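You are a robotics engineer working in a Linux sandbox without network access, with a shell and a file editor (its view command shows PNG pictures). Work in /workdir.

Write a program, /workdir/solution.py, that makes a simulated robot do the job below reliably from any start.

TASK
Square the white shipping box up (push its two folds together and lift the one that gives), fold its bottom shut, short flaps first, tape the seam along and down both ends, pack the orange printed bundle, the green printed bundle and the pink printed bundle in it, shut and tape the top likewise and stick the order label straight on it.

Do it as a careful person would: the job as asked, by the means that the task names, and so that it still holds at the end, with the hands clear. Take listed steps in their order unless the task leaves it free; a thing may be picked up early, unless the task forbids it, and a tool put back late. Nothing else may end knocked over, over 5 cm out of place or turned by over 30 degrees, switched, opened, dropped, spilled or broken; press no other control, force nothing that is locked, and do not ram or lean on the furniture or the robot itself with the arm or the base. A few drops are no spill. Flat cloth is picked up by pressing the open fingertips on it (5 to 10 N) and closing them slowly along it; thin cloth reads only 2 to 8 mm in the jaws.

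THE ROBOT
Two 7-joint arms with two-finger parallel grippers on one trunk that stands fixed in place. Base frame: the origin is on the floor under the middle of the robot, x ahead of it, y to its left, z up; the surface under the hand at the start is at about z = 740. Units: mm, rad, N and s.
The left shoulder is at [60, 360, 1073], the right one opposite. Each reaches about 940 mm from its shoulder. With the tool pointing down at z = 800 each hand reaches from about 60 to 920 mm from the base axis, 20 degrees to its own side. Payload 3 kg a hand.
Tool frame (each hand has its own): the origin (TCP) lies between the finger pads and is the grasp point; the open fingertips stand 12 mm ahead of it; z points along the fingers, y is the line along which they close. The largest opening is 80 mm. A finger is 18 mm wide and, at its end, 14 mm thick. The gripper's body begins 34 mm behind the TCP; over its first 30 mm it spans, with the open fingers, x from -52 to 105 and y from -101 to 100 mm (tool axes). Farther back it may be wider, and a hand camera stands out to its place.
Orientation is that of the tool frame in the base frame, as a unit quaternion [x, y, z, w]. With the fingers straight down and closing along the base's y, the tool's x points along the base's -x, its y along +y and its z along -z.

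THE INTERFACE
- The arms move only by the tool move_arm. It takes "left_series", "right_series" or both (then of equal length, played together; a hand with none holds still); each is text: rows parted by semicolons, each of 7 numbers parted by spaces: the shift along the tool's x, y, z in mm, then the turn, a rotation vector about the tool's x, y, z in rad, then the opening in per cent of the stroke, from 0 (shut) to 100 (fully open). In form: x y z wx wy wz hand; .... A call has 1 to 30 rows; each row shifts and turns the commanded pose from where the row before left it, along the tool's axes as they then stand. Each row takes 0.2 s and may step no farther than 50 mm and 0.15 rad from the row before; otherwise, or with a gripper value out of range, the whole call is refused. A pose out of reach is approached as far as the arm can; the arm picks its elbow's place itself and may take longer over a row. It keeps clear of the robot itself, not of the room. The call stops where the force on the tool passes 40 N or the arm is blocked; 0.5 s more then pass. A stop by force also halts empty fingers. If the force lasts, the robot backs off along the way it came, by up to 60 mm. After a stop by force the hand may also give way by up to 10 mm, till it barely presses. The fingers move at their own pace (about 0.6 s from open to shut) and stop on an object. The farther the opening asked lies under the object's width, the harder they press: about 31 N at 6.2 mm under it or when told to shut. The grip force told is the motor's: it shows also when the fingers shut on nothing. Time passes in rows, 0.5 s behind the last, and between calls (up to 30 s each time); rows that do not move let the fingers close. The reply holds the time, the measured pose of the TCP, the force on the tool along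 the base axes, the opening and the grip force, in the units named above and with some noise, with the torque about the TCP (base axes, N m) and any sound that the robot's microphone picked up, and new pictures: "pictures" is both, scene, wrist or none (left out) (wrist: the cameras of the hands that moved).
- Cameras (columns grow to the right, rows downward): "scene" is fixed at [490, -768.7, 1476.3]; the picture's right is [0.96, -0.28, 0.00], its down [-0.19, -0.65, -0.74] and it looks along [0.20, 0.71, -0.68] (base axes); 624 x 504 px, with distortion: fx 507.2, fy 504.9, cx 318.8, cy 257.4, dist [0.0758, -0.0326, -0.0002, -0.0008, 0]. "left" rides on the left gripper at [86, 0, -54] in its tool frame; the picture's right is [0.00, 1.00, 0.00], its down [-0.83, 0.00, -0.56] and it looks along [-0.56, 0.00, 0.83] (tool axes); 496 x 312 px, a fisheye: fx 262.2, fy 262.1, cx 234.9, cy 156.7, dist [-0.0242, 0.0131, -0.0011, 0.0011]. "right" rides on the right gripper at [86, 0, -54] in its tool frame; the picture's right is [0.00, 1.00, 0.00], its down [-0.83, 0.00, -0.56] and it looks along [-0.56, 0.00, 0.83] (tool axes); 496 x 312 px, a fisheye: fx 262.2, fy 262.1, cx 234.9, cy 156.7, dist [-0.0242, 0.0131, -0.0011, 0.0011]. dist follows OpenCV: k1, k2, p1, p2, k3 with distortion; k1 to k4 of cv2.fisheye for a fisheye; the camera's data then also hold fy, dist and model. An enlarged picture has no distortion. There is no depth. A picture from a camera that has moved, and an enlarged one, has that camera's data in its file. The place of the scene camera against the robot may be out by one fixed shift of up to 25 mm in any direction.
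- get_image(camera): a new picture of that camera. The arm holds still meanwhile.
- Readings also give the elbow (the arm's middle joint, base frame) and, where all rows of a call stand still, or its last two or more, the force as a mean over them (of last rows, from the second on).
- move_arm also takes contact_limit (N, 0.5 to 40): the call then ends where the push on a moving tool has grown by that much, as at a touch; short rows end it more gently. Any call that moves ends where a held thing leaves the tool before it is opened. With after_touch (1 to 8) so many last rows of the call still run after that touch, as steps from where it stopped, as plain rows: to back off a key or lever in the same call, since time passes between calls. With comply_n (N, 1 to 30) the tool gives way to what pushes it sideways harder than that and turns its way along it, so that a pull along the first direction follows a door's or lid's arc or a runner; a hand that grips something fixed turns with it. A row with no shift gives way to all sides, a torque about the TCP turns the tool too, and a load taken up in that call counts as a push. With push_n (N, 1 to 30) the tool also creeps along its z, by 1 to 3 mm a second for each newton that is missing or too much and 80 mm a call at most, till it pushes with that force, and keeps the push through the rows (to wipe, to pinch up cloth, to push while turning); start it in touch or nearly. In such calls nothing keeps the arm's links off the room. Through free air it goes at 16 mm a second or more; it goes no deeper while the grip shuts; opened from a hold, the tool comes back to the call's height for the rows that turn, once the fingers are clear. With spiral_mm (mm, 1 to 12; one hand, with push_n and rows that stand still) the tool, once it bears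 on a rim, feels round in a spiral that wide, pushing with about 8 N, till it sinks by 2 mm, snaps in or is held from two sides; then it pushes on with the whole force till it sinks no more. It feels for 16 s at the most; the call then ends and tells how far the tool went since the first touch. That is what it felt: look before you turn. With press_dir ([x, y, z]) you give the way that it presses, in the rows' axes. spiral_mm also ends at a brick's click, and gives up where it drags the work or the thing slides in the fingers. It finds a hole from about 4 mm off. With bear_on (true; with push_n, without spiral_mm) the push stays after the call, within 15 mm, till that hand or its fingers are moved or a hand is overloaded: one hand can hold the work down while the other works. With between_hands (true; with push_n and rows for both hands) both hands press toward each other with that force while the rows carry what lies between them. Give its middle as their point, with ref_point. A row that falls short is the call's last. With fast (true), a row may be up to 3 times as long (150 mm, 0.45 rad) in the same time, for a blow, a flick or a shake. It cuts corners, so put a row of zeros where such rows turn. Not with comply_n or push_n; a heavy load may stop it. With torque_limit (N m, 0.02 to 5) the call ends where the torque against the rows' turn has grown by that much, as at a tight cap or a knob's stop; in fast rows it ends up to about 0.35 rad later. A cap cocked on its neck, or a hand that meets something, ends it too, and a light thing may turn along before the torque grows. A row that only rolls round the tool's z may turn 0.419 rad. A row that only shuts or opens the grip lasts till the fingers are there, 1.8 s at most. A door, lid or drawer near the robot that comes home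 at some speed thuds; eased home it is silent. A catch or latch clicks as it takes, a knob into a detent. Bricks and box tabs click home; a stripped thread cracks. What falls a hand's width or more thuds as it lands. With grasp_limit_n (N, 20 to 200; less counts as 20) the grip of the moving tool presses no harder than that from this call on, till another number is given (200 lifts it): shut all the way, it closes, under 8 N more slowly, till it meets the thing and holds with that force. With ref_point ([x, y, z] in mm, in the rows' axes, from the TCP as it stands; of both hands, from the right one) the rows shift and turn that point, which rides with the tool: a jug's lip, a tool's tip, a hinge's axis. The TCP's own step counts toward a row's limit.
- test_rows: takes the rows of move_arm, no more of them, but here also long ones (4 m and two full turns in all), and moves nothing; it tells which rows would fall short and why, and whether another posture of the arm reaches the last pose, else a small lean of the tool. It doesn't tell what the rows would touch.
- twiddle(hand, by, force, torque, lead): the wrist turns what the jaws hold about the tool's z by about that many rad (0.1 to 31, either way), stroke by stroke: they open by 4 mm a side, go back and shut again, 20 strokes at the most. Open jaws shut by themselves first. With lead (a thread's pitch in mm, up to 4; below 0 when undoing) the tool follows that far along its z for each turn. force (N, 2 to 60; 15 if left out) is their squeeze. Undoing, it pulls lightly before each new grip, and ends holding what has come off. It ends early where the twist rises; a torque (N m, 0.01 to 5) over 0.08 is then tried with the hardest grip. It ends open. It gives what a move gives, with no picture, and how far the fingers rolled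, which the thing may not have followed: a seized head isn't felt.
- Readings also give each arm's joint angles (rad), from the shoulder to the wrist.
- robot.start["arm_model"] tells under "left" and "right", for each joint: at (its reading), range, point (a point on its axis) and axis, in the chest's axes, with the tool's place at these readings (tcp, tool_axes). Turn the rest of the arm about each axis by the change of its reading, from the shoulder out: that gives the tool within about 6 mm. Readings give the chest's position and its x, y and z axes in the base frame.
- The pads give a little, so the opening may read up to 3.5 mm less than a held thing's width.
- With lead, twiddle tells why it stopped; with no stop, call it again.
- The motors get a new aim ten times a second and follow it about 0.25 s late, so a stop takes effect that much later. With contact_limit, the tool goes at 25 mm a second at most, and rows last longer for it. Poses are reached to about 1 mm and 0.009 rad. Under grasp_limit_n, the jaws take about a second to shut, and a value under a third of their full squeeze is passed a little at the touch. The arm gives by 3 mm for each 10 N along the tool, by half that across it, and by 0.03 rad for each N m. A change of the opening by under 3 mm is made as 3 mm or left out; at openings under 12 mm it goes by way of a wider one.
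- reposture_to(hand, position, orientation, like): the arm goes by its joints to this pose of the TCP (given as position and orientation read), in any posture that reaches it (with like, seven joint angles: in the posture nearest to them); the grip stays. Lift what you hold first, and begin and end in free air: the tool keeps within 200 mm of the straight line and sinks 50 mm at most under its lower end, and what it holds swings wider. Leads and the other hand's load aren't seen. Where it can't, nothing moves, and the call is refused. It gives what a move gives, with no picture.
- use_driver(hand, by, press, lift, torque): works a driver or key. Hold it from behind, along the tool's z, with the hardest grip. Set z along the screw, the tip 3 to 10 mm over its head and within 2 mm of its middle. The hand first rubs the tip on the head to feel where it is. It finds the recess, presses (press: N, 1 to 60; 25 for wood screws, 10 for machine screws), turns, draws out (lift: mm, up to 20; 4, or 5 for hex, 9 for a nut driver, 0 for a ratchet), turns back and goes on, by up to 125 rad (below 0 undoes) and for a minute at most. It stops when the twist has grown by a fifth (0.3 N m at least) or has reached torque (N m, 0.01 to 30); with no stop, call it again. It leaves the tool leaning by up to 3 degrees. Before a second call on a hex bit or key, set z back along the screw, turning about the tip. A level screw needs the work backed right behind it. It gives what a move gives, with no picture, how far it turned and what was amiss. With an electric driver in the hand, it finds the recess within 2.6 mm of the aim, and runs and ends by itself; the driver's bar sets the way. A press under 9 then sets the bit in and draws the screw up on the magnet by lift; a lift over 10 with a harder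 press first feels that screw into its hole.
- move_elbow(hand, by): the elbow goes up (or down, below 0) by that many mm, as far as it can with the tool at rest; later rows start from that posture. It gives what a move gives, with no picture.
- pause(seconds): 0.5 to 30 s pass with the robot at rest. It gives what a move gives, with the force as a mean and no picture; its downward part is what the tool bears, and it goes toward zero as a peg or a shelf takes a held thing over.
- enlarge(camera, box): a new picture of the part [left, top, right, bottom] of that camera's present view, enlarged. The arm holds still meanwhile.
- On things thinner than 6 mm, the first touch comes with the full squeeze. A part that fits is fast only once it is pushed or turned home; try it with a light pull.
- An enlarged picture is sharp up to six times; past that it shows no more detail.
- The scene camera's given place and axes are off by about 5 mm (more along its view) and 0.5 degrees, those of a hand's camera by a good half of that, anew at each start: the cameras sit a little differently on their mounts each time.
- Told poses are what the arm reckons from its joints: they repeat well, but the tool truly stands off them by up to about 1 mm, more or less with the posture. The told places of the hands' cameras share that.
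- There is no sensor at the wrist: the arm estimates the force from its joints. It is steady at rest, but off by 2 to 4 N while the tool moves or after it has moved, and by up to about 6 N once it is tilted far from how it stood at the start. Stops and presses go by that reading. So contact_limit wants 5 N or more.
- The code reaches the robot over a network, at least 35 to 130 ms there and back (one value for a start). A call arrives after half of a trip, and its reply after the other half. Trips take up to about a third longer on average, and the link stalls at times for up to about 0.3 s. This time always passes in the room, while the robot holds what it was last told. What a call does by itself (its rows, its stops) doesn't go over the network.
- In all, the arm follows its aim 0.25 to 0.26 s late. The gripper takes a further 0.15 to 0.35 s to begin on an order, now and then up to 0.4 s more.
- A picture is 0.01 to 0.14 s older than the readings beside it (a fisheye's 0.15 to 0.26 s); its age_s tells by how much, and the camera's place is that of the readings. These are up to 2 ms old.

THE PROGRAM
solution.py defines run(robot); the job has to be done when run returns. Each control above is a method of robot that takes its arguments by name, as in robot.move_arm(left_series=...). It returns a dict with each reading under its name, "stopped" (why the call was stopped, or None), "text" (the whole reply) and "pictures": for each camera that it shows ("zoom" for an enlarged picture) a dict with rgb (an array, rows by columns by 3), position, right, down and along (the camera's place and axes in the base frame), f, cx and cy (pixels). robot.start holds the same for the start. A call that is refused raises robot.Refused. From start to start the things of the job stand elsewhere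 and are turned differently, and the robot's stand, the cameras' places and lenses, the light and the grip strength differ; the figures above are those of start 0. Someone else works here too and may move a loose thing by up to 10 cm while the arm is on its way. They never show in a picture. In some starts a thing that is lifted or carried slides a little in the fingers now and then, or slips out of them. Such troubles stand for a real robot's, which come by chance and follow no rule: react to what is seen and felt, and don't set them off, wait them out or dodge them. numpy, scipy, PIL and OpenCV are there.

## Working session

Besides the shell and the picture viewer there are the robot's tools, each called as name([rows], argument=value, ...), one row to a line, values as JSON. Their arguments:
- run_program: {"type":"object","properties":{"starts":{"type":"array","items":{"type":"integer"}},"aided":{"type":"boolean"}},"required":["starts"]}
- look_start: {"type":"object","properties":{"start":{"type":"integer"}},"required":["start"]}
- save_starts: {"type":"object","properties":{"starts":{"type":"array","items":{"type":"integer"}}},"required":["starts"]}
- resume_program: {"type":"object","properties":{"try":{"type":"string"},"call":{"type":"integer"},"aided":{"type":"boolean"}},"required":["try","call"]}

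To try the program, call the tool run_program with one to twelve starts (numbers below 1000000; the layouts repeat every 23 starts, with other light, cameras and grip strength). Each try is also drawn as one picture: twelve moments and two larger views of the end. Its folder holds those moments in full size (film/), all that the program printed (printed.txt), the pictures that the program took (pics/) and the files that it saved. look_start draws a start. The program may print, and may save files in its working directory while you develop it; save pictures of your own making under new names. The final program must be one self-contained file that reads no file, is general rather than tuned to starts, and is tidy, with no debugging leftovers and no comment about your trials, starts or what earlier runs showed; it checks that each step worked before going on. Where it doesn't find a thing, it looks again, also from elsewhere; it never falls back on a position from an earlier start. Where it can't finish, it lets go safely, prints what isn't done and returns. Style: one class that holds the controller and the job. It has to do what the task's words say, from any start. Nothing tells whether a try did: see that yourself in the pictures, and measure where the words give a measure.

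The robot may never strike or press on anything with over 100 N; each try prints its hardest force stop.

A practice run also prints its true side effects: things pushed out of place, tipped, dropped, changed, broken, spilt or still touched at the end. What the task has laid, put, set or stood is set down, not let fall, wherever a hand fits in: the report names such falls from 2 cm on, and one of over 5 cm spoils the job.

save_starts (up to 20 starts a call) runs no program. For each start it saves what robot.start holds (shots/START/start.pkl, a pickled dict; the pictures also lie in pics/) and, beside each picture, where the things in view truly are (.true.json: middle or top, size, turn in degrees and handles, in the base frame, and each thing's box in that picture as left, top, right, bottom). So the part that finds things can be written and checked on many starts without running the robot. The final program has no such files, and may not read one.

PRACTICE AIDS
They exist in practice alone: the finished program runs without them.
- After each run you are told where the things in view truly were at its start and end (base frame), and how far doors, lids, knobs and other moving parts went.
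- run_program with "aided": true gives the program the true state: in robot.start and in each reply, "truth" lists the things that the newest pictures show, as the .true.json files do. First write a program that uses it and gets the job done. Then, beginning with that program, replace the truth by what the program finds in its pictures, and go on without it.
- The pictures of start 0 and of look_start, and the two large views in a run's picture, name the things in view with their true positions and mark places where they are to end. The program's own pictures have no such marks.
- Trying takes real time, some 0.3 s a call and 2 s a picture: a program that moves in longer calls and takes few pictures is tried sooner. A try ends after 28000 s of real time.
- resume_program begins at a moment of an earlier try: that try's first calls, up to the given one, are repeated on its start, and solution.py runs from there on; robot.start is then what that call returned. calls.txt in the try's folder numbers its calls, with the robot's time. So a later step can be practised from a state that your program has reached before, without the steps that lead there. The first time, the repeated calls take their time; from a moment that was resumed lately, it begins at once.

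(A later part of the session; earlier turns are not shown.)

run_program(starts=[20,21,22,100,101,105,106,107,108,110])

```text
start 20: the program ran to its end; ended at 1139 s after 465 calls; force stops 4, the hardest at 44 N; side effects: order label is still touched; picture: runs/100_start20/film.png
truly, at the start (base frame, mm): white shipping box middle [650.0, 159.0, 742.0], turned -66.0 degrees; orange printed bundle middle [795.0, 350.0, 754.0], turned -2.0 degrees; white shipping box inside top [614.0, 143.0, 823.0], turned -66.0 degrees; green printed bundle middle [734.0, 437.0, 754.0], turned 10.0 degrees; pink printed bundle middle [742.0, 565.0, 754.0], turned 14.0 degrees; order label middle [896.0, -387.0, 815.0], turned -117.0 degrees; white shipping box back bottom flap middle [638.0, -22.0, 751.0], turned to 0.0 degrees (shut 90.0, open 0.0); white shipping box back wall middle [716.0, 14.0, 751.0], turned to 178.0 degrees (shut 90.0, open 0.0); red tape gun middle [733.0, -215.0, 769.0], turned -3.0 degrees; white shipping box front bottom flap middle [572.0, 123.0, 742.0], turned to 0.0 degrees (shut 90.0, open 0.0); white shipping box left wall middle [627.0, 209.0, 748.0], turned to 2.0 degrees (shut 90.0, open 0.0); white shipping box left top flap middle [702.0, 243.0, 748.0], turned to 0.0 degrees (shut 90.0, open 0.0); white shipping box left bottom flap middle [552.0, 175.0, 748.0], turned to 0.0 degrees (shut 90.0, open 0.0); white shipping box back top flap middle [795.0, 49.0, 751.0], turned to 0.0 degrees (shut 90.0, open 0.0); white shipping box front top flap middle [729.0, 195.0, 742.0], turned to 0.0 degrees (shut 90.0, open 0.0)
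truly, at the end (base frame, mm): white shipping box middle [542.0, -38.0, 787.0], turned 170.0 degrees; order label middle [519.0, -327.0, 1078.0], turned 86.0 degrees; white shipping box back top flap middle [559.0, 84.0, 833.0], turned to 90.3 degrees (shut 90.0, open 0.0); white shipping box back wall middle [567.0, 124.0, 787.0], turned to 91.4 degrees (shut 90.0, open 0.0); white shipping box right top flap middle [459.0, 61.0, 829.0], turned to 90.0 degrees (shut 90.0, open 0.0); white shipping box front top flap middle [549.0, 3.0, 833.0], turned to 90.2 degrees (shut 90.0, open 0.0); white shipping box right wall middle [419.0, 67.0, 787.0], turned to 88.6 degrees (shut 90.0, open 0.0); white shipping box left top flap middle [649.0, 26.0, 829.0], turned to 90.0 degrees (shut 90.0, open 0.0); red tape gun middle [729.0, -213.0, 769.0], turned -2.0 degrees
truly, parts that move: white shipping box back bottom flap turns from 90 (shut) to 0 (open) degrees: 0 at the start, -0.5 to 90.5 on the way, 90 at the end; white shipping box back wall turns from 90 (shut) to 0 (open) degrees: 178 at the start, 45 to 178 on the way, 91.4 at the end; white shipping box front bottom flap turns from 90 (shut) to 0 (open) degrees: 0 at the start, 0 to 90.4 on the way, 90 at the end; white shipping box left wall turns from 90 (shut) to 0 (open) degrees: 2 at the start, 2 to 135 on the way, 88.6 at the end; white shipping box left top flap turns from 90 (shut) to 0 (open) degrees: 0 at the start, 0 to 126.4 on the way, 90 at the end; white shipping box left bottom flap turns from 90 (shut) to 0 (open) degrees: 0 at the start, 0 to 151.7 on the way, 89.7 at the end; white shipping box back top flap turns from 90 (shut) to 0 (open) degrees: 0 at the start, -147.3 to 90.3 on the way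, 90.3 at the end; white shipping box front top flap turns from 90 (shut) to 0 (open) degrees: 0 at the start, -149.4 to 90.3 on the way, 90.2 at the end
Could not stick the label on: not found: label.
Not done: stick the label on, take the hands away.

start 21: the program ran to its end; ended at 1037 s after 378 calls; force stops 0; side effects: none; picture: runs/100_start21/film.png
truly, at the start (base frame, mm): white shipping box middle [703.0, 137.0, 742.0], turned -87.0 degrees; orange printed bundle middle [804.0, 373.0, 754.0], turned -171.0 degrees; white shipping box inside top [663.0, 135.0, 823.0], turned -87.0 degrees; green printed bundle middle [850.0, 547.0, 754.0], turned -170.0 degrees; pink printed bundle middle [789.0, 459.0, 754.0], turned 4.0 degrees; order label middle [880.0, -433.0, 815.0], turned -87.0 degrees; white shipping box back wall middle [710.0, -23.0, 751.0], turned to 178.0 degrees (shut 90.0, open 0.0); white shipping box back bottom flap middle [624.0, -27.0, 751.0], turned to 0.0 degrees (shut 90.0, open 0.0); white shipping box right bottom flap middle [630.0, -81.0, 745.0], turned to -0.0 degrees (shut 90.0, open 0.0); white shipping box back top flap middle [796.0, -19.0, 751.0], turned to 0.0 degrees (shut 90.0, open 0.0); white shipping box front bottom flap middle [616.0, 133.0, 742.0], turned to 0.0 degrees (shut 90.0, open 0.0); white shipping box front top flap middle [789.0, 141.0, 742.0], turned to 0.0 degrees (shut 90.0, open 0.0); white shipping box left bottom flap middle [618.0, 188.0, 748.0], turned to 0.0 degrees (shut 90.0, open 0.0); white shipping box left wall middle [700.0, 192.0, 748.0], turned to 2.0 degrees (shut 90.0, open 0.0); red tape gun middle [803.0, -258.0, 769.0], turned -10.0 degrees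; white shipping box left top flap middle [783.0, 196.0, 748.0], turned to 0.0 degrees (shut 90.0, open 0.0)
truly, at the end (base frame, mm): white shipping box middle [660.0, -86.0, 787.0], turned 164.0 degrees; order label middle [672.0, -42.0, 835.0], turned -106.0 degrees; white shipping box right top flap middle [589.0, 20.0, 829.0], turned to 89.9 degrees (shut 90.0, open 0.0); white shipping box front top flap middle [671.0, -47.0, 833.0], turned to 90.2 degrees (shut 90.0, open 0.0); white shipping box back top flap middle [692.0, 33.0, 833.0], turned to 90.2 degrees (shut 90.0, open 0.0); white shipping box right wall middle [550.0, 30.0, 787.0], turned to 89.3 degrees (shut 90.0, open 0.0); white shipping box back wall middle [703.0, 72.0, 787.0], turned to 90.7 degrees (shut 90.0, open 0.0)
truly, parts that move: white shipping box back wall turns from 90 (shut) to 0 (open) degrees: 178 at the start, 45 to 178 on the way, 90.7 at the end; white shipping box back bottom flap turns from 90 (shut) to 0 (open) degrees: 0 at the start, -0.1 to 90.5 on the way, 90 at the end; white shipping box right bottom flap turns from 90 (shut) to 0 (open) degrees: -0 at the start, -0 to 154.9 on the way, 89.8 at the end; white shipping box back top flap turns from 90 (shut) to 0 (open) degrees: 0 at the start, -142.4 to 90.3 on the way, 90.2 at the end; white shipping box front bottom flap turns from 90 (shut) to 0 (open) degrees: 0 at the start, -0.1 to 90.4 on the way, 90 at the end; white shipping box front top flap turns from 90 (shut) to 0 (open) degrees: 0 at the start, -149.3 to 90.3 on the way, 90.2 at the end; white shipping box left bottom flap turns from 90 (shut) to 0 (open) degrees: 0 at the start, 0 to 152.2 on the way, 89.7 at the end; white shipping box left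 wall turns from 90 (shut) to 0 (open) degrees: 2 at the start, 2 to 135 on the way, 89.3 at the end
The box is packed, taped and labelled.

start 22: the program ran to its end; ended at 715 s after 297 calls; force stops 0; side effects: none; picture: runs/100_start22/film.png
truly, at the start (base frame, mm): white shipping box middle [753.0, 74.0, 742.0], turned -91.0 degrees; orange printed bundle middle [723.0, 264.0, 754.0], turned -8.0 degrees; white shipping box inside top [714.0, 75.0, 823.0], turned -91.0 degrees; green printed bundle middle [734.0, 340.0, 754.0], turned -1.0 degrees; pink printed bundle middle [716.0, 411.0, 754.0], turned 4.0 degrees; order label middle [820.0, -483.0, 815.0], turned -113.0 degrees; white shipping box back bottom flap middle [663.0, -83.0, 751.0], turned to 0.0 degrees (shut 90.0, open 0.0); white shipping box left bottom flap middle [672.0, 131.0, 748.0], turned to 0.0 degrees (shut 90.0, open 0.0); red tape gun middle [712.0, -311.0, 769.0], turned 9.0 degrees; white shipping box back wall middle [750.0, -86.0, 751.0], turned to 178.0 degrees (shut 90.0, open 0.0); white shipping box front bottom flap middle [667.0, 76.0, 742.0], turned to 0.0 degrees (shut 90.0, open 0.0); white shipping box left wall middle [755.0, 129.0, 748.0], turned to 2.0 degrees (shut 90.0, open 0.0); white shipping box back top flap middle [836.0, -88.0, 751.0], turned to 0.0 degrees (shut 90.0, open 0.0)
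truly, at the end (base frame, mm): white shipping box middle [641.0, -117.0, 787.0], turned 167.0 degrees; orange printed bundle middle [712.0, 214.0, 761.0], turned 10.0 degrees; white shipping box inside top [659.0, -37.0, 748.0], turned 167.0 degrees; green printed bundle middle [734.0, 340.0, 754.0], turned -1.0 degrees; pink printed bundle middle [662.0, -2.0, 761.0], turned -10.0 degrees; order label middle [820.0, -483.0, 815.0], turned -113.0 degrees; white shipping box front top flap middle [632.0, -155.0, 841.0], turned to -78.6 degrees (shut 90.0, open 0.0); white shipping box right top flap middle [525.0, -6.0, 870.0], turned to -0.0 degrees (shut 90.0, open 0.0); white shipping box back top flap middle [684.0, 82.0, 842.0], turned to -77.0 degrees (shut 90.0, open 0.0); red tape gun middle [715.0, -312.0, 769.0], turned 10.0 degrees; white shipping box left top flap middle [791.0, -67.0, 870.0], turned to 0.0 degrees (shut 90.0, open 0.0)
truly, parts that move: white shipping box back bottom flap turns from 90 (shut) to 0 (open) degrees: 0 at the start, -0.2 to 90.5 on the way, 90.2 at the end; white shipping box left bottom flap turns from 90 (shut) to 0 (open) degrees: 0 at the start, 0 to 154.1 on the way, 90 at the end; white shipping box back wall turns from 90 (shut) to 0 (open) degrees: 178 at the start, 45 to 178 on the way, 91.2 at the end; white shipping box front bottom flap turns from 90 (shut) to 0 (open) degrees: 0 at the start, 0 to 90.5 on the way, 90.2 at the end; white shipping box left wall turns from 90 (shut) to 0 (open) degrees: 2 at the start, 2 to 135 on the way, 88.8 at the end; white shipping box back top flap turns from 90 (shut) to 0 (open) degrees: 0 at the start, -144.9 to 1.2 on the way, -77 at the end; white shipping box left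 top flap turns from 90 (shut) to 0 (open) degrees: 0 at the start, 0 to 0 on the way, 0 at the end; white shipping box front top flap turns from 90 (shut) to 0 (open) degrees: 0 at the start, -147.9 to 2.1 on the way, -78.6 at the end
Could not pack the orange bundle: not found: orange.
Not done: pack the orange bundle, pack the green bundle, pack the pink bundle, fold the short top flaps, fold the long top flaps, tape the top, stick the label on, take the hands away.

start 100: the program ran to its end; ended at 1150 s after 447 calls; force stops 0; side effects: none; picture: runs/100_start100/film.png
truly, at the start (base frame, mm): white shipping box middle [703.0, 70.0, 742.0], turned -90.0 degrees; orange printed bundle middle [714.0, 252.0, 754.0], turned -3.0 degrees; white shipping box inside top [663.0, 70.0, 823.0], turned -90.0 degrees; green printed bundle middle [603.0, 434.0, 754.0], turned 99.0 degrees; pink printed bundle middle [801.0, 433.0, 754.0], turned -82.0 degrees; order label middle [695.0, -482.0, 815.0], turned -95.0 degrees; white shipping box back bottom flap middle [617.0, -90.0, 751.0], turned to 0.0 degrees (shut 90.0, open 0.0); white shipping box back wall middle [703.0, -90.0, 751.0], turned to 178.0 degrees (shut 90.0, open 0.0); white shipping box front bottom flap middle [617.0, 70.0, 742.0], turned to 0.0 degrees (shut 90.0, open 0.0); red tape gun middle [732.0, -285.0, 769.0], turned 0.0 degrees; white shipping box back top flap middle [789.0, -90.0, 751.0], turned to 0.0 degrees (shut 90.0, open 0.0); white shipping box left bottom flap middle [621.0, 125.0, 748.0], turned to 0.0 degrees (shut 90.0, open 0.0); white shipping box left wall middle [703.0, 125.0, 748.0], turned to 2.0 degrees (shut 90.0, open 0.0); white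 shipping box front top flap middle [789.0, 70.0, 742.0], turned to 0.0 degrees (shut 90.0, open 0.0); white shipping box left top flap middle [785.0, 125.0, 748.0], turned to 0.0 degrees (shut 90.0, open 0.0)
truly, at the end (base frame, mm): white shipping box middle [638.0, -96.0, 787.0], turned 170.0 degrees; order label middle [642.0, -54.0, 836.0], turned -99.0 degrees; white shipping box front top flap middle [645.0, -56.0, 834.0], turned to 89.2 degrees (shut 90.0, open 0.0); white shipping box right top flap middle [556.0, 2.0, 829.0], turned to 89.7 degrees (shut 90.0, open 0.0); white shipping box back top flap middle [656.0, 25.0, 833.0], turned to 89.6 degrees (shut 90.0, open 0.0); red tape gun middle [739.0, -283.0, 769.0], turned 1.0 degrees; white shipping box back wall middle [663.0, 65.0, 787.0], turned to 91.0 degrees (shut 90.0, open 0.0); label feeder middle [721.0, -484.0, 777.0], turned -95.0 degrees; white shipping box right wall middle [516.0, 8.0, 787.0], turned to 89.0 degrees (shut 90.0, open 0.0)
truly, parts that move: white shipping box back bottom flap turns from 90 (shut) to 0 (open) degrees: 0 at the start, -0.2 to 90.4 on the way, 90 at the end; white shipping box back wall turns from 90 (shut) to 0 (open) degrees: 178 at the start, 45 to 178 on the way, 91 at the end; white shipping box front bottom flap turns from 90 (shut) to 0 (open) degrees: 0 at the start, 0 to 90.5 on the way, 90 at the end; white shipping box back top flap turns from 90 (shut) to 0 (open) degrees: 0 at the start, -146.1 to 90.3 on the way, 89.6 at the end; white shipping box left bottom flap turns from 90 (shut) to 0 (open) degrees: 0 at the start, 0 to 154.2 on the way, 89.7 at the end; white shipping box left wall turns from 90 (shut) to 0 (open) degrees: 2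 at the start, 2 to 135 on the way, 89 at the end; white shipping box front top flap turns from 90 (shut) to 0 (open) degrees: 0 at the start, -147.3 to 90.3 on the way, 89.2 at the end; white shipping box left top flap turns from 90 (shut) to 0 (open) degrees: 0 at the start, 0 to 125.8 on the way, 89.7 at the end
The box is packed, taped and labelled.

start 101: the program ran to its end; ended at 1060 s after 377 calls; force stops 0; side effects: none; picture: runs/100_start101/film.png
truly, at the start (base frame, mm): white shipping box middle [703.0, 70.0, 742.0], turned -90.0 degrees; orange printed bundle middle [728.0, 265.0, 754.0], turned 1.0 degrees; white shipping box inside top [663.0, 70.0, 823.0], turned -90.0 degrees; green printed bundle middle [734.0, 340.0, 754.0], turned -1.0 degrees; pink printed bundle middle [740.0, 415.0, 754.0], turned 0.0 degrees; order label middle [773.0, -465.0, 815.0], turned -90.0 degrees; white shipping box back bottom flap middle [617.0, -90.0, 751.0], turned to 0.0 degrees (shut 90.0, open 0.0); white shipping box right bottom flap middle [621.0, -145.0, 745.0], turned to -0.0 degrees (shut 90.0, open 0.0); white shipping box back wall middle [703.0, -90.0, 751.0], turned to 178.0 degrees (shut 90.0, open 0.0); white shipping box front bottom flap middle [617.0, 70.0, 742.0], turned to 0.0 degrees (shut 90.0, open 0.0); white shipping box left bottom flap middle [621.0, 125.0, 748.0], turned to 0.0 degrees (shut 90.0, open 0.0); white shipping box back top flap middle [789.0, -90.0, 751.0], turned to 0.0 degrees (shut 90.0, open 0.0); white shipping box left wall middle [703.0, 125.0, 748.0], turned to 2.0 degrees (shut 90.0, open 0.0); white shipping box front top flap middle [789.0, 70.0, 742.0], turned to 0.0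 degrees (shut 90.0, open 0.0); red tape gun middle [742.0, -326.0, 769.0], turned 2.0 degrees; white shipping box left top flap middle [785.0, 125.0, 748.0], turned to 0.0 degrees (shut 90.0, open 0.0)
truly, at the end (base frame, mm): white shipping box middle [640.0, -104.0, 787.0], turned 169.0 degrees; order label middle [647.0, -61.0, 835.0], turned -101.0 degrees; white shipping box front top flap middle [648.0, -64.0, 833.0], turned to 90.2 degrees (shut 90.0, open 0.0); white shipping box right top flap middle [561.0, -4.0, 829.0], turned to 89.9 degrees (shut 90.0, open 0.0); red tape gun middle [722.0, -295.0, 769.0], turned 3.0 degrees; white shipping box back top flap middle [663.0, 17.0, 833.0], turned to 90.2 degrees (shut 90.0, open 0.0); white shipping box back wall middle [671.0, 57.0, 787.0], turned to 90.5 degrees (shut 90.0, open 0.0)
truly, parts that move: white shipping box back bottom flap turns from 90 (shut) to 0 (open) degrees: 0 at the start, -0.1 to 90.4 on the way, 90 at the end; white shipping box right bottom flap turns from 90 (shut) to 0 (open) degrees: -0 at the start, -0 to 152 on the way, 89.6 at the end; white shipping box back wall turns from 90 (shut) to 0 (open) degrees: 178 at the start, 45 to 178 on the way, 90.5 at the end; white shipping box front bottom flap turns from 90 (shut) to 0 (open) degrees: 0 at the start, 0 to 90.5 on the way, 90 at the end; white shipping box left bottom flap turns from 90 (shut) to 0 (open) degrees: 0 at the start, 0 to 156 on the way, 89.7 at the end; white shipping box back top flap turns from 90 (shut) to 0 (open) degrees: 0 at the start, -143.2 to 90.3 on the way, 90.2 at the end; white shipping box left wall turns from 90 (shut) to 0 (open) degrees: 2 at the start, 2 to 135 on the way, 89.5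 at the end; white shipping box front top flap turns from 90 (shut) to 0 (open) degrees: 0 at the start, -157.2 to 90.3 on the way, 90.2 at the end
The box is packed, taped and labelled.

start 105: the program ran to its end; ended at 1021 s after 379 calls; force stops 0; side effects: none; picture: runs/100_start105/film.png
truly, at the start (base frame, mm): white shipping box middle [703.0, 20.0, 742.0], turned -90.0 degrees; orange printed bundle middle [728.0, 215.0, 754.0], turned 1.0 degrees; white shipping box inside top [663.0, 20.0, 823.0], turned -90.0 degrees; green printed bundle middle [734.0, 290.0, 754.0], turned -1.0 degrees; pink printed bundle middle [751.0, 448.0, 754.0], turned 126.0 degrees; order label middle [773.0, -515.0, 815.0], turned -90.0 degrees; white shipping box back bottom flap middle [617.0, -140.0, 751.0], turned to 0.0 degrees (shut 90.0, open 0.0); white shipping box back wall middle [703.0, -140.0, 751.0], turned to 178.0 degrees (shut 90.0, open 0.0); red tape gun middle [742.0, -376.0, 769.0], turned 2.0 degrees; white shipping box back top flap middle [789.0, -140.0, 751.0], turned to 0.0 degrees (shut 90.0, open 0.0); white shipping box front bottom flap middle [617.0, 20.0, 742.0], turned to 0.0 degrees (shut 90.0, open 0.0); white shipping box left bottom flap middle [621.0, 75.0, 748.0], turned to 0.0 degrees (shut 90.0, open 0.0); white shipping box left wall middle [703.0, 75.0, 748.0], turned to 2.0 degrees (shut 90.0, open 0.0)
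truly, at the end (base frame, mm): white shipping box middle [633.0, -145.0, 790.0], turned 164.0 degrees; order label middle [649.0, -101.0, 837.0], turned -105.0 degrees; white shipping box front top flap middle [644.0, -105.0, 835.0], turned to 90.2 degrees (shut 90.0, open 0.0); white shipping box right top flap middle [562.0, -39.0, 830.0], turned to 89.9 degrees (shut 90.0, open 0.0); white shipping box back top flap middle [665.0, -25.0, 834.0], turned to 90.2 degrees (shut 90.0, open 0.0); white shipping box left top flap middle [747.0, -91.0, 830.0], turned to 89.9 degrees (shut 90.0, open 0.0); red tape gun middle [725.0, -349.0, 769.0], turned 3.0 degrees; white shipping box right wall middle [523.0, -29.0, 789.0], turned to 89.5 degrees (shut 90.0, open 0.0)
truly, parts that move: white shipping box back bottom flap turns from 90 (shut) to 0 (open) degrees: 0 at the start, 0 to 90.5 on the way, 89.2 at the end; white shipping box back wall turns from 90 (shut) to 0 (open) degrees: 178 at the start, 45 to 178 on the way, 90.5 at the end; white shipping box back top flap turns from 90 (shut) to 0 (open) degrees: 0 at the start, -148.6 to 90.3 on the way, 90.2 at the end; white shipping box front bottom flap turns from 90 (shut) to 0 (open) degrees: 0 at the start, -0.5 to 90.5 on the way, 89.1 at the end; white shipping box left bottom flap turns from 90 (shut) to 0 (open) degrees: 0 at the start, 0 to 153 on the way, 89.7 at the end; white shipping box left wall turns from 90 (shut) to 0 (open) degrees: 2 at the start, 2 to 135 on the way, 89.5 at the end; white shipping box left top flap turns from 90 (shut) to 0 (open) degrees: 0 at the start, 0 to 130.2 on the way, 89.9 at the end; white shipping box front top flap turns from 90 (shut) to 0 (open) degrees: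 0 at the start, -155.8 to 90.3 on the way, 90.2 at the end
The box is packed, taped and labelled.

start 106: the program ran to its end; ended at 906 s after 353 calls; force stops 0; side effects: none; picture: runs/100_start106/film.png
truly, at the start (base frame, mm): orange printed bundle middle [719.0, 241.0, 754.0], turned -31.0 degrees; white shipping box inside top [713.0, 20.0, 823.0], turned -90.0 degrees; green printed bundle middle [827.0, 454.0, 754.0], turned 2.0 degrees; pink printed bundle middle [790.0, 365.0, 754.0], turned 0.0 degrees; order label middle [823.0, -515.0, 815.0], turned -90.0 degrees; white shipping box back bottom flap middle [667.0, -140.0, 751.0], turned to 0.0 degrees (shut 90.0, open 0.0); white shipping box back wall middle [753.0, -140.0, 751.0], turned to 178.0 degrees (shut 90.0, open 0.0); white shipping box front bottom flap middle [667.0, 20.0, 742.0], turned to 0.0 degrees (shut 90.0, open 0.0); white shipping box back top flap middle [839.0, -140.0, 751.0], turned to 0.0 degrees (shut 90.0, open 0.0); white shipping box left bottom flap middle [671.0, 75.0, 748.0], turned to 0.0 degrees (shut 90.0, open 0.0); white shipping box left wall middle [753.0, 75.0, 748.0], turned to 2.0 degrees (shut 90.0, open 0.0); red tape gun middle [792.0, -376.0, 769.0], turned 2.0 degrees; white shipping box front top flap middle [839.0, 20.0, 742.0], turned to 0.0 degrees (shut 90.0, open 0.0); white shipping box left top flap middle [835.0, 75.0, 748.0], turned to 0.0 degrees (shut 90.0, open 0.0)
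truly, at the end (base frame, mm): white shipping box middle [668.0, -146.0, 787.0], turned 164.0 degrees; orange printed bundle middle [702.0, -21.0, 764.0], turned 169.0 degrees; white shipping box inside top [691.0, -67.0, 750.0], turned 164.0 degrees; green printed bundle middle [683.0, -73.0, 763.0], turned 164.0 degrees; pink printed bundle middle [676.0, -118.0, 773.0], turned 164.0 degrees; order label middle [823.0, -515.0, 815.0], turned -90.0 degrees; white shipping box front top flap middle [656.0, -186.0, 836.0], turned to -84.3 degrees (shut 90.0, open 0.0); white shipping box right top flap middle [559.0, -32.0, 872.0], turned to -0.0 degrees (shut 90.0, open 0.0); white shipping box back top flap middle [725.0, 47.0, 848.0], turned to -75.4 degrees (shut 90.0, open 0.0); white shipping box right wall middle [560.0, -29.0, 789.0], turned to 90.2 degrees (shut 90.0, open 0.0); white shipping box left top flap middle [822.0, -108.0, 872.0], turned to 0.0 degrees (shut 90.0, open 0.0)
truly, parts that move: white shipping box back bottom flap turns from 90 (shut) to 0 (open) degrees: 0 at the start, 0 to 90.4 on the way, 88.6 at the end; white shipping box back wall turns from 90 (shut) to 0 (open) degrees: 178 at the start, 45 to 178 on the way, 89.8 at the end; white shipping box front bottom flap turns from 90 (shut) to 0 (open) degrees: 0 at the start, 0 to 90.4 on the way, 88.5 at the end; white shipping box back top flap turns from 90 (shut) to 0 (open) degrees: 0 at the start, -142.3 to 1.2 on the way, -75.4 at the end; white shipping box left bottom flap turns from 90 (shut) to 0 (open) degrees: 0 at the start, 0 to 151.7 on the way, 89.6 at the end; white shipping box left wall turns from 90 (shut) to 0 (open) degrees: 2 at the start, 2 to 135 on the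 way, 90.2 at the end; white shipping box front top flap turns from 90 (shut) to 0 (open) degrees: 0 at the start, -157.9 to 2.2 on the way, -84.3 at the end; white shipping box left top flap turns from 90 (shut) to 0 (open) degrees: 0 at the start, 0 to 0 on the way, 0 at the end
Could not pack the pink bundle: not found: pink.
Not done: pack the pink bundle, fold the short top flaps, fold the long top flaps, tape the top, stick the label on, take the hands away.

start 107: the program ran to its end; ended at 1121 s after 409 calls; force stops 0; side effects: none; picture: runs/100_start107/film.png
truly, at the start (base frame, mm): white shipping box middle [703.0, 20.0, 742.0], turned -90.0 degrees; orange printed bundle middle [728.0, 215.0, 754.0], turned 1.0 degrees; white shipping box inside top [663.0, 20.0, 823.0], turned -90.0 degrees; green printed bundle middle [734.0, 290.0, 754.0], turned -1.0 degrees; pink printed bundle middle [794.0, 407.0, 754.0], turned -10.0 degrees; order label middle [773.0, -515.0, 815.0], turned -90.0 degrees; white shipping box back bottom flap middle [617.0, -140.0, 751.0], turned to 0.0 degrees (shut 90.0, open 0.0); white shipping box back wall middle [703.0, -140.0, 751.0], turned to 178.0 degrees (shut 90.0, open 0.0); red tape gun middle [742.0, -376.0, 769.0], turned 2.0 degrees; white shipping box back top flap middle [789.0, -140.0, 751.0], turned to 0.0 degrees (shut 90.0, open 0.0); white shipping box left bottom flap middle [621.0, 75.0, 748.0], turned to 0.0 degrees (shut 90.0, open 0.0); white shipping box front bottom flap middle [617.0, 20.0, 742.0], turned to 0.0 degrees (shut 90.0, open 0.0); white shipping box left wall middle [703.0, 75.0, 748.0], turned to 2.0 degrees (shut 90.0, open 0.0); white shipping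 box front top flap middle [789.0, 20.0, 742.0], turned to 0.0 degrees (shut 90.0, open 0.0); label feeder middle [799.0, -515.0, 777.0], turned -90.0 degrees; white shipping box left top flap middle [785.0, 75.0, 748.0], turned to 0.0 degrees (shut 90.0, open 0.0)
truly, at the end (base frame, mm): white shipping box middle [635.0, -148.0, 787.0], turned 166.0 degrees; order label middle [648.0, -102.0, 835.0], turned -103.0 degrees; white shipping box front top flap middle [645.0, -108.0, 833.0], turned to 90.2 degrees (shut 90.0, open 0.0); white shipping box right top flap middle [560.0, -45.0, 829.0], turned to 89.9 degrees (shut 90.0, open 0.0); red tape gun middle [717.0, -347.0, 769.0], turned 2.0 degrees; white shipping box back top flap middle [662.0, -28.0, 833.0], turned to 90.2 degrees (shut 90.0, open 0.0); white shipping box left top flap middle [747.0, -91.0, 829.0], turned to 89.9 degrees (shut 90.0, open 0.0); white shipping box right wall middle [520.0, -36.0, 787.0], turned to 89.2 degrees (shut 90.0, open 0.0)
truly, parts that move: white shipping box back bottom flap turns from 90 (shut) to 0 (open) degrees: 0 at the start, 0 to 90.4 on the way, 90 at the end; white shipping box back wall turns from 90 (shut) to 0 (open) degrees: 178 at the start, 45 to 178 on the way, 90.8 at the end; white shipping box back top flap turns from 90 (shut) to 0 (open) degrees: 0 at the start, -147 to 90.3 on the way, 90.2 at the end; white shipping box left bottom flap turns from 90 (shut) to 0 (open) degrees: 0 at the start, 0 to 154.1 on the way, 89.7 at the end; white shipping box front bottom flap turns from 90 (shut) to 0 (open) degrees: 0 at the start, -0.2 to 90.4 on the way, 90 at the end; white shipping box left wall turns from 90 (shut) to 0 (open) degrees: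 2 at the start, 2 to 135 on the way, 89.2 at the end; white shipping box front top flap turns from 90 (shut) to 0 (open) degrees: 0 at the start, -152 to 90.3 on the way, 90.2 at the end; white shipping box left top flap turns from 90 (shut) to 0 (open) degrees: 0 at the start, 0 to 127.3 on the way, 89.9 at the end
The box is packed, taped and labelled.

start 108: the program ran to its end; ended at 1027 s after 382 calls; force stops 0; side effects: none; picture: runs/100_start108/film.png
truly, at the start (base frame, mm): white shipping box middle [693.0, -30.0, 742.0], turned -90.0 degrees; orange printed bundle middle [783.0, 159.0, 754.0], turned 5.0 degrees; white shipping box inside top [653.0, -30.0, 823.0], turned -90.0 degrees; green printed bundle middle [763.0, 240.0, 754.0], turned 176.0 degrees; pink printed bundle middle [922.0, 374.0, 754.0], turned -167.0 degrees; order label middle [768.0, -615.0, 815.0], turned -70.0 degrees; white shipping box back bottom flap middle [607.0, -190.0, 751.0], turned to 0.0 degrees (shut 90.0, open 0.0); white shipping box right bottom flap middle [611.0, -245.0, 745.0], turned to -0.0 degrees (shut 90.0, open 0.0); white shipping box back wall middle [694.0, -190.0, 751.0], turned to 178.0 degrees (shut 90.0, open 0.0); white shipping box front bottom flap middle [606.0, -30.0, 742.0], turned to 0.0 degrees (shut 90.0, open 0.0); white shipping box left bottom flap middle [610.0, 25.0, 748.0], turned to 0.0 degrees (shut 90.0, open 0.0); white shipping box back top flap middle [780.0, -189.0, 751.0], turned to 0.0 degrees (shut 90.0, open 0.0); white shipping box left wall middle [692.0, 25.0, 748.0], turned to 2.0 degrees (shut 90.0, open 0.0); white shipping box front top flap middle [779.0, -29.0, 742.0], turned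 to 0.0 degrees (shut 90.0, open 0.0)
truly, at the end (base frame, mm): white shipping box middle [664.0, -157.0, 787.0], turned 162.0 degrees; order label middle [671.0, -111.0, 835.0], turned -107.0 degrees; white shipping box front top flap middle [677.0, -118.0, 833.0], turned to 90.2 degrees (shut 90.0, open 0.0); white shipping box right top flap middle [598.0, -49.0, 829.0], turned to 89.9 degrees (shut 90.0, open 0.0); white shipping box right wall middle [559.0, -37.0, 787.0], turned to 89.8 degrees (shut 90.0, open 0.0); white shipping box back top flap middle [702.0, -39.0, 833.0], turned to 90.2 degrees (shut 90.0, open 0.0); white shipping box left top flap middle [781.0, -108.0, 829.0], turned to 89.9 degrees (shut 90.0, open 0.0)
truly, parts that move: white shipping box back bottom flap turns from 90 (shut) to 0 (open) degrees: 0 at the start, 0 to 90.4 on the way, 90 at the end; white shipping box right bottom flap turns from 90 (shut) to 0 (open) degrees: -0 at the start, -0 to 153.7 on the way, 89.7 at the end; white shipping box back wall turns from 90 (shut) to 0 (open) degrees: 178 at the start, 45 to 178 on the way, 90.2 at the end; white shipping box front bottom flap turns from 90 (shut) to 0 (open) degrees: 0 at the start, 0 to 90.4 on the way, 90 at the end; white shipping box left bottom flap turns from 90 (shut) to 0 (open) degrees: 0 at the start, 0 to 150.6 on the way, 89.7 at the end; white shipping box back top flap turns from 90 (shut) to 0 (open) degrees: 0 at the start, -141.9 to 90.3 on the way, 90.2 at the end; white shipping box left wall turns from 90 (shut) to 0 (open) degrees: 2 at the start, 2 to 135 on the way, 89.8 at the end; white shipping box front top flap turns from 90 (shut) to 0 (open) degrees: 0 at the start, -156.5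 to 90.3 on the way, 90.2 at the end
The box is packed, taped and labelled.

start 110: the program ran to its end; ended at 1014 s after 374 calls; force stops 0; side effects: none; picture: runs/100_start110/film.png
truly, at the start (base frame, mm): white shipping box middle [712.0, 105.0, 742.0], turned -87.0 degrees; orange printed bundle middle [764.0, 314.0, 754.0], turned -2.0 degrees; white shipping box inside top [673.0, 103.0, 823.0], turned -87.0 degrees; green printed bundle middle [761.0, 396.0, 754.0], turned -1.0 degrees; pink printed bundle middle [815.0, 539.0, 754.0], turned 26.0 degrees; order label middle [883.0, -445.0, 815.0], turned -112.0 degrees; white shipping box left bottom flap middle [627.0, 155.0, 748.0], turned to 0.0 degrees (shut 90.0, open 0.0); white shipping box back bottom flap middle [635.0, -60.0, 751.0], turned to 0.0 degrees (shut 90.0, open 0.0); white shipping box left wall middle [709.0, 160.0, 748.0], turned to 2.0 degrees (shut 90.0, open 0.0); white shipping box right bottom flap middle [642.0, -114.0, 745.0], turned to -0.0 degrees (shut 90.0, open 0.0); white shipping box front bottom flap middle [626.0, 100.0, 742.0], turned to 0.0 degrees (shut 90.0, open 0.0); white shipping box left top flap middle [791.0, 165.0, 748.0], turned to 0.0 degrees (shut 90.0, open 0.0); white shipping box back wall middle [721.0, -55.0, 751.0], turned to 178.0 degrees (shut 90.0, open 0.0)
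truly, at the end (base frame, mm): white shipping box middle [667.0, -60.0, 787.0], turned 164.0 degrees; order label middle [676.0, -15.0, 835.0], turned -106.0 degrees; white shipping box right top flap middle [597.0, 45.0, 829.0], turned to 89.9 degrees (shut 90.0, open 0.0); white shipping box right wall middle [558.0, 57.0, 787.0], turned to 90.3 degrees (shut 90.0, open 0.0); white shipping box back top flap middle [701.0, 58.0, 833.0], turned to 90.2 degrees (shut 90.0, open 0.0); white shipping box front top flap middle [678.0, -20.0, 833.0], turned to 90.2 degrees (shut 90.0, open 0.0); white shipping box back wall middle [712.0, 98.0, 787.0], turned to 89.7 degrees (shut 90.0, open 0.0)
truly, parts that move: white shipping box left bottom flap turns from 90 (shut) to 0 (open) degrees: 0 at the start, 0 to 157 on the way, 89.7 at the end; white shipping box back bottom flap turns from 90 (shut) to 0 (open) degrees: 0 at the start, -0.3 to 90.6 on the way, 90 at the end; white shipping box left wall turns from 90 (shut) to 0 (open) degrees: 2 at the start, 2 to 135 on the way, 90.3 at the end; white shipping box right bottom flap turns from 90 (shut) to 0 (open) degrees: -0 at the start, -0 to 154 on the way, 89.7 at the end; white shipping box front bottom flap turns from 90 (shut) to 0 (open) degrees: 0 at the start, -0.1 to 90.5 on the way, 90 at the end; white shipping box left top flap turns from 90 (shut) to 0 (open) degrees: 0 at the start, 0 to 121.5 on the way, 89.9 at the end; white shipping box back wall turns from 90 (shut) to 0 (open) degrees: 178 at the start, 45 to 178 on the way, 89.7 at the end; white shipping box right wall turns from 90 (shut) to 0 (open) degrees: 2 at the start, 2 to 135 on the way, 90.3 at the end
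The box is packed, taped and labelled.
```

View /workdir/runs/100_start20/film.png

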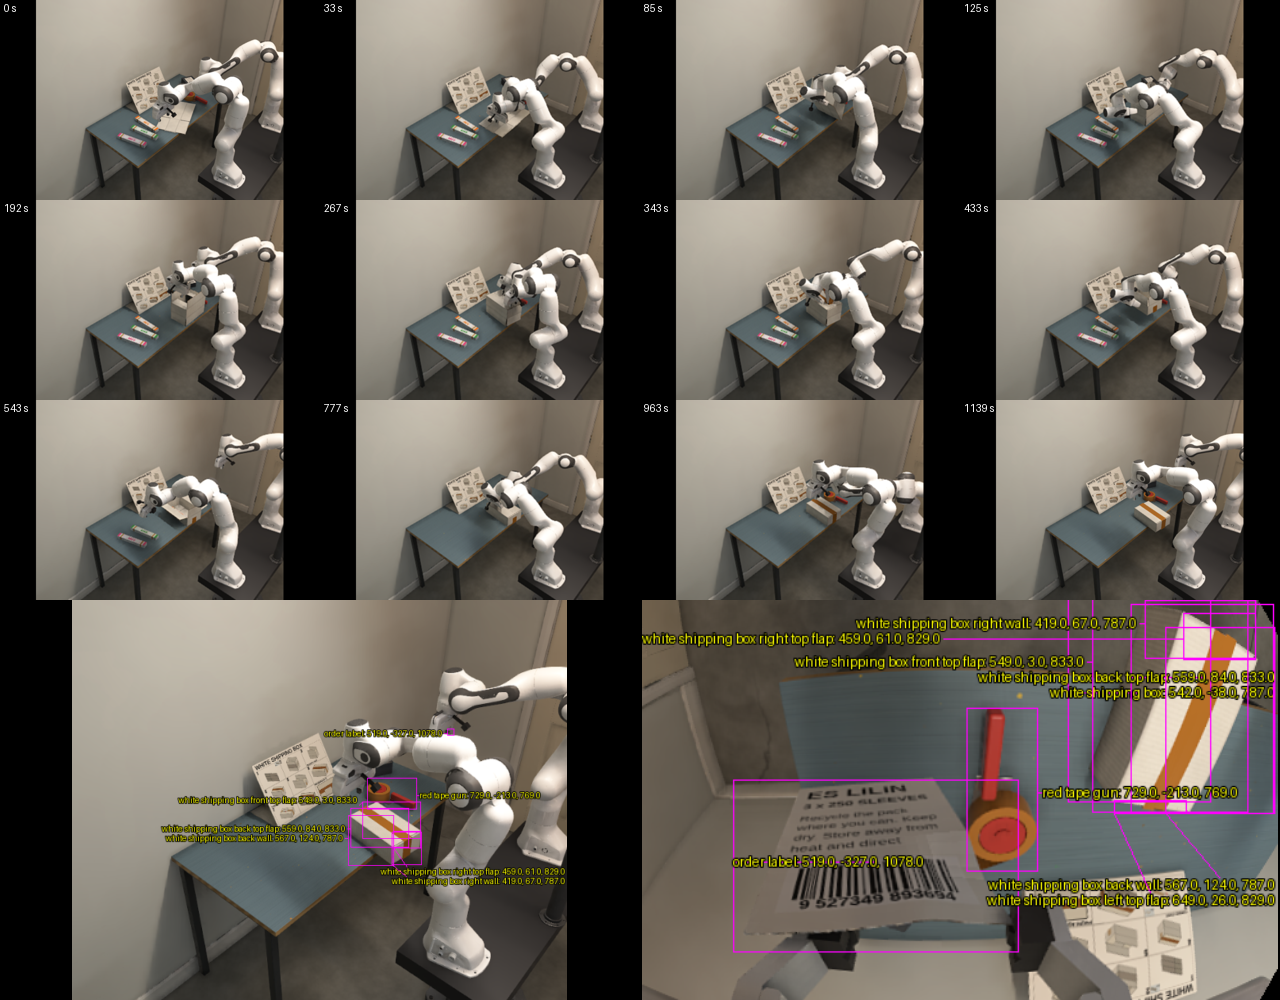

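```bash
cd /workdir && ls runs/100_start20 runs/100_start20/film; ls runs/100_start20/pics | grep png | tr '\n' ' '; grep -v move_arm runs/100_start20/calls.txt | tail -42 | tr '\n' ';'; cat dev/lib.py
```

```text
runs/100_start20:
calls.txt
film
film.png
pics
printed.txt
solution.py

runs/100_start20/film:
00_0s.png
01_33s.png
02_85s.png
03_125s.png
04_192s.png
05_267s.png
06_343s.png
07_433s.png
08_543s.png
09_777s.png
10_963s.png
11_1139s.png
000_left.png 000_right.png 000_scene.png 001_left.png 002_right.png 008_left.png 009_right.png 012_left.png 013_right.png 022_left.png 023_right.png 042_left.png 043_right.png 066_left.png 067_right.png 076_left.png 077_right.png 091_left.png 092_right.png 106_right.png 111_right.png 114_right.png 166_right.png 169_left.png 170_right.png 189_left.png 190_right.png 198_left.png 199_right.png 204_left.png 217_right.png 225_left.png 226_right.png 231_left.png 243_right.png 252_left.png 253_right.png 258_left.png 271_right.png 279_left.png 280_right.png 293_left.png 294_right.png 316_right.png 321_right.png 324_right.png 371_right.png 373_left.png 374_right.png 378_right.png 387_right.png 413_left.png 414_right.png 416_left.png 417_right.png 422_right.png 426_right.png 428_right.png 430_right.png 441_left.png 442_right.png 446_right.png 450_right.png 455_right.png 459_right.png 461_right.png 463_right.png 474_left.png 475_right.png 479_right.png 483_right.png 487_right.png 491_right.png 493_right.png 495_right.png 507_left.png 508_right.png 390 1037.6 s reposture_to;391 1038.4 s reposture_to;393 1040.0 s reposture_to;394 1040.8 s reposture_to;396 1045.3 s get_image;397 1045.4 s get_image;399 1049.2 s reposture_to;401 1053.1 s get_image;403 1057.3 s reposture_to;405 1060.4 s get_image;407 1066.0 s reposture_to;409 1069.3 s get_image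;411 1073.4 s reposture_to;413 1074.7 s get_image;415 1076.9 s get_image;417 1079.3 s get_image;419 1081.8 s reposture_to;422 1085.0 s reposture_to;423 1085.8 s reposture_to;425 1087.4 s reposture_to;426 1088.2 s reposture_to;428 1092.7 s get_image;429 1092.8 s get_image;431 1096.7 s reposture_to;433 1100.9 s get_image;435 1105.1 s reposture_to;437 1106.3 s get_image;439 1108.1 s reposture_to;441 1110.3 s get_image;443 1112.7 s reposture_to;445 1114.0 s get_image;447 1116.1 s get_image;449 1118.6 s get_image;451 1120.7 s reposture_to;454 1123.9 s reposture_to;455 1124.7 s reposture_to;457 1126.3 s reposture_to;458 1127.1 s reposture_to;460 1131.6 s get_image;461 1131.7 s get_image;464 1137.1 s reposture_to;465 1139.3 s reposture_to;import glob, pickle, json, time, sys
src=''.join(open(f).read() for f in sorted(glob.glob('/workdir/src/[a-x]_*.py')))
exec(compile(src,'src','exec'))
np.set_printoptions(precision=2, suppress=True, linewidth=200)
def shot(i):
    s=pickle.load(open(f'/workdir/shots/{i}/start.pkl','rb')); T={}
    for cam in ('scene','left','right'):
        j=json.load(open(f'/workdir/shots/{i}/pics/000_{cam}.true.json'))
        for t in (j if isinstance(j,list) else j['things']): T[t['name']]=t
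    return s,T
def ortho(c, spot, z, hu, hn, k=2., tone=None):
    o,u,n=axes(spot,z)
    a=np.arange(-hu,hu,1/k); b=np.arange(hn,-hn,-1/k)
    P=o+a[None,:,None]*u+b[:,None,None]*n
    x,y=project(c,P)
    return cv2.remap(c['rgb'] if tone is None else c['tones'][tone],x.astype(np.float32),y.astype(np.float32),cv2.INTER_CUBIC)
def load(f): return pickle.load(open(sorted(glob.glob('/workdir/runs/'+f))[0],'rb'))
def ticks(im,k=2.):
    im=np.ascontiguousarray(im[:,:,::-1]); h,w=im.shape[:2]
    for a in range(-300,301,10):
        L=12 if a%50==0 else 5
        cv2.line(im,(int(w/2+a*k),0),(int(w/2+a*k),L),(0,255,255),1); cv2.line(im,(0,int(h/2+a*k)),(L,int(h/2+a*k)),(0,255,255),1)
    cv2.drawMarker(im,(w//2,h//2),(0,255,255),cv2.MARKER_CROSS,8)
    return im
def mont(ims,k,out='/workdir/pics/m.png'):
    H=max(i.shape[0] for i in ims); W=max(i.shape[1] for i in ims)
    ims=[np.pad(i,((0,H-i.shape[0]+2),(0,W-i.shape[1]+2),(0,0))) for i in ims]; ims+=[np.zeros_like(ims[0])]*(-len(ims)%k)
    cv2.imwrite(out,np.vstack([np.hstack(ims[i:i+k]) for i in range(0,len(ims),k)]))
def prep(c, off=None):
    c=dict(c); c['tones']=tones(c['rgb']); c['position']=np.array(c['position'],float)
    if off is not None: c['position']=c['position']+np.array([c['right'],c['down'],c['along']]).T@off
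    return c
def calib(c, p, R, w):
    c=prep(c); yaw=bearing(-R[:,0])
    pose,q=fit([c],lambda _:pads_model(w),[p[0],p[1],yaw,p[2],0],[10,10,0,10,0],2.0)
    d=p-pose[[0,1,3]]
    return np.array([c['right'],c['down'],c['along']])@d,q
def calibs(s):
    return {h:calib(s['pictures'][h],np.array(s[h+'_position']),Rotation.from_quat(s[h+'_orientation']).as_matrix(),s[h+'_width']) for h in HANDS}
def draw(c,model,pose,k=1):
    im=cv2.resize(np.ascontiguousarray(c['rgb'][:,:,::-1]),None,fx=k,fy=k,interpolation=cv2.INTER_CUBIC)
    for _,P,_ in model:
        x,y=project(c,P@turn(Z,pose[2]).T+[pose[0],pose[1],pose[3]])
        for a,b in zip(x,y): cv2.circle(im,(int((a+.5)*k),int((b+.5)*k)),1,(0,255,255),-1)
    return im
def truths(T):
    o={}
    for c in COLOURS:
        t=T.get(c+' printed bundle')
        if t: o[c]=np.array([*t['centre'][:2],t['yaw']])
    t=T.get('red tape gun')
    if t: o['gun']=np.array([*t['handles'][0][:2],t['yaw']])
    t=T.get('order label')
    if t: o['label']=np.array([*t['centre'][:2],t['yaw']+90])
    t=T.get('white shipping box inside')
    if t: c, u, n = axes([*t['top'][:2], t['yaw']]); o['flat']=np.array([*(c + 80 * u + 40 * n)[:2], t['yaw']])
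    return o
def builder(k): return {'gun':gun_model,'label':label_model,'flat':flat_model}.get(k, lambda _:bundle_model(k,768.,0))
def err(p,t): e=p[:3]-t[:3]; e[2]=(e[2]+90)%180-90; return e
_C={}
def cal(i):
    if i not in _C: _C[i]=calibs(shot(i)[0])
    return _C[i]
```

```bash
cd /workdir/dev && cat > show.py <<'E'
import sys, cv2, glob, numpy as np
t=sys.argv[1]; ims=[]
for n in sys.argv[3:]:
    f=sorted(glob.glob('/workdir/runs/%s/pics/%s*.png'%(t,n)) or glob.glob('/workdir/runs/%s/film/%s*.png'%(t,n.lstrip('f'))))[0]
    im=cv2.imread(f); im=cv2.resize(im,None,fx=312/im.shape[0],fy=312/im.shape[0]); cv2.putText(im,f.split('/')[-1][:-4],(4,14),0,.5,(0,255,255),1); ims.append(im)
k=int(sys.argv[2]); H=max(i.shape[0] for i in ims); W=max(i.shape[1] for i in ims)
ims=[np.pad(i,((0,H-i.shape[0]+2),(0,W-i.shape[1]+2),(0,0))) for i in ims]; ims+=[np.zeros_like(ims[0])]*(-len(ims)%k)
cv2.imwrite('/workdir/pics/m.png',np.vstack([np.hstack(ims[i:i+k]) for i in range(0,len(ims),k)]))
E
python3 show.py 100_start20 3 316 373 374 378 387 413 414 416 417; sed -n '345,392p' ../runs/100_start20/calls.txt | awk '{printf "%s:%s:%s ", $1,$2,substr($4,1,4)}'
```

```text
345:963.3:repo 346:965.9:move 347:969.3:move 348:974.6:move 349:976.6:move 350:979.8:move 351:982.0:move 352:984.0:move 353:985.8:move 354:987.5:move 355:988.6:move 356:990.0:move 357:991.7:move 358:992.9:move 359:994.2:move 360:995.7:move 361:996.9:move 362:998.3:move 363:999.8:move 364:1001.0:move 365:1002.8:move 366:1003.6:repo 367:1007.2:repo 368:1011.4:move 369:1011.5:get_ 370:1011.6:get_ 371:1013.4:move 372:1013.5:get_ 373:1013.6:get_ 374:1014.8:move 375:1017.5:repo 376:1021.3:move 377:1021.4:get_ 378:1022.5:move 379:1025.5:repo 380:1026.7:move 381:1026.8:get_ 382:1028.8:move 383:1028.9:get_ 384:1031.4:move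 385:1031.5:get_ 386:1032.6:move 387:1033.8:repo 388:1036.0:move 389:1036.8:move 390:1037.6:repo 391:1038.4:repo 392:1039.2:move 
```

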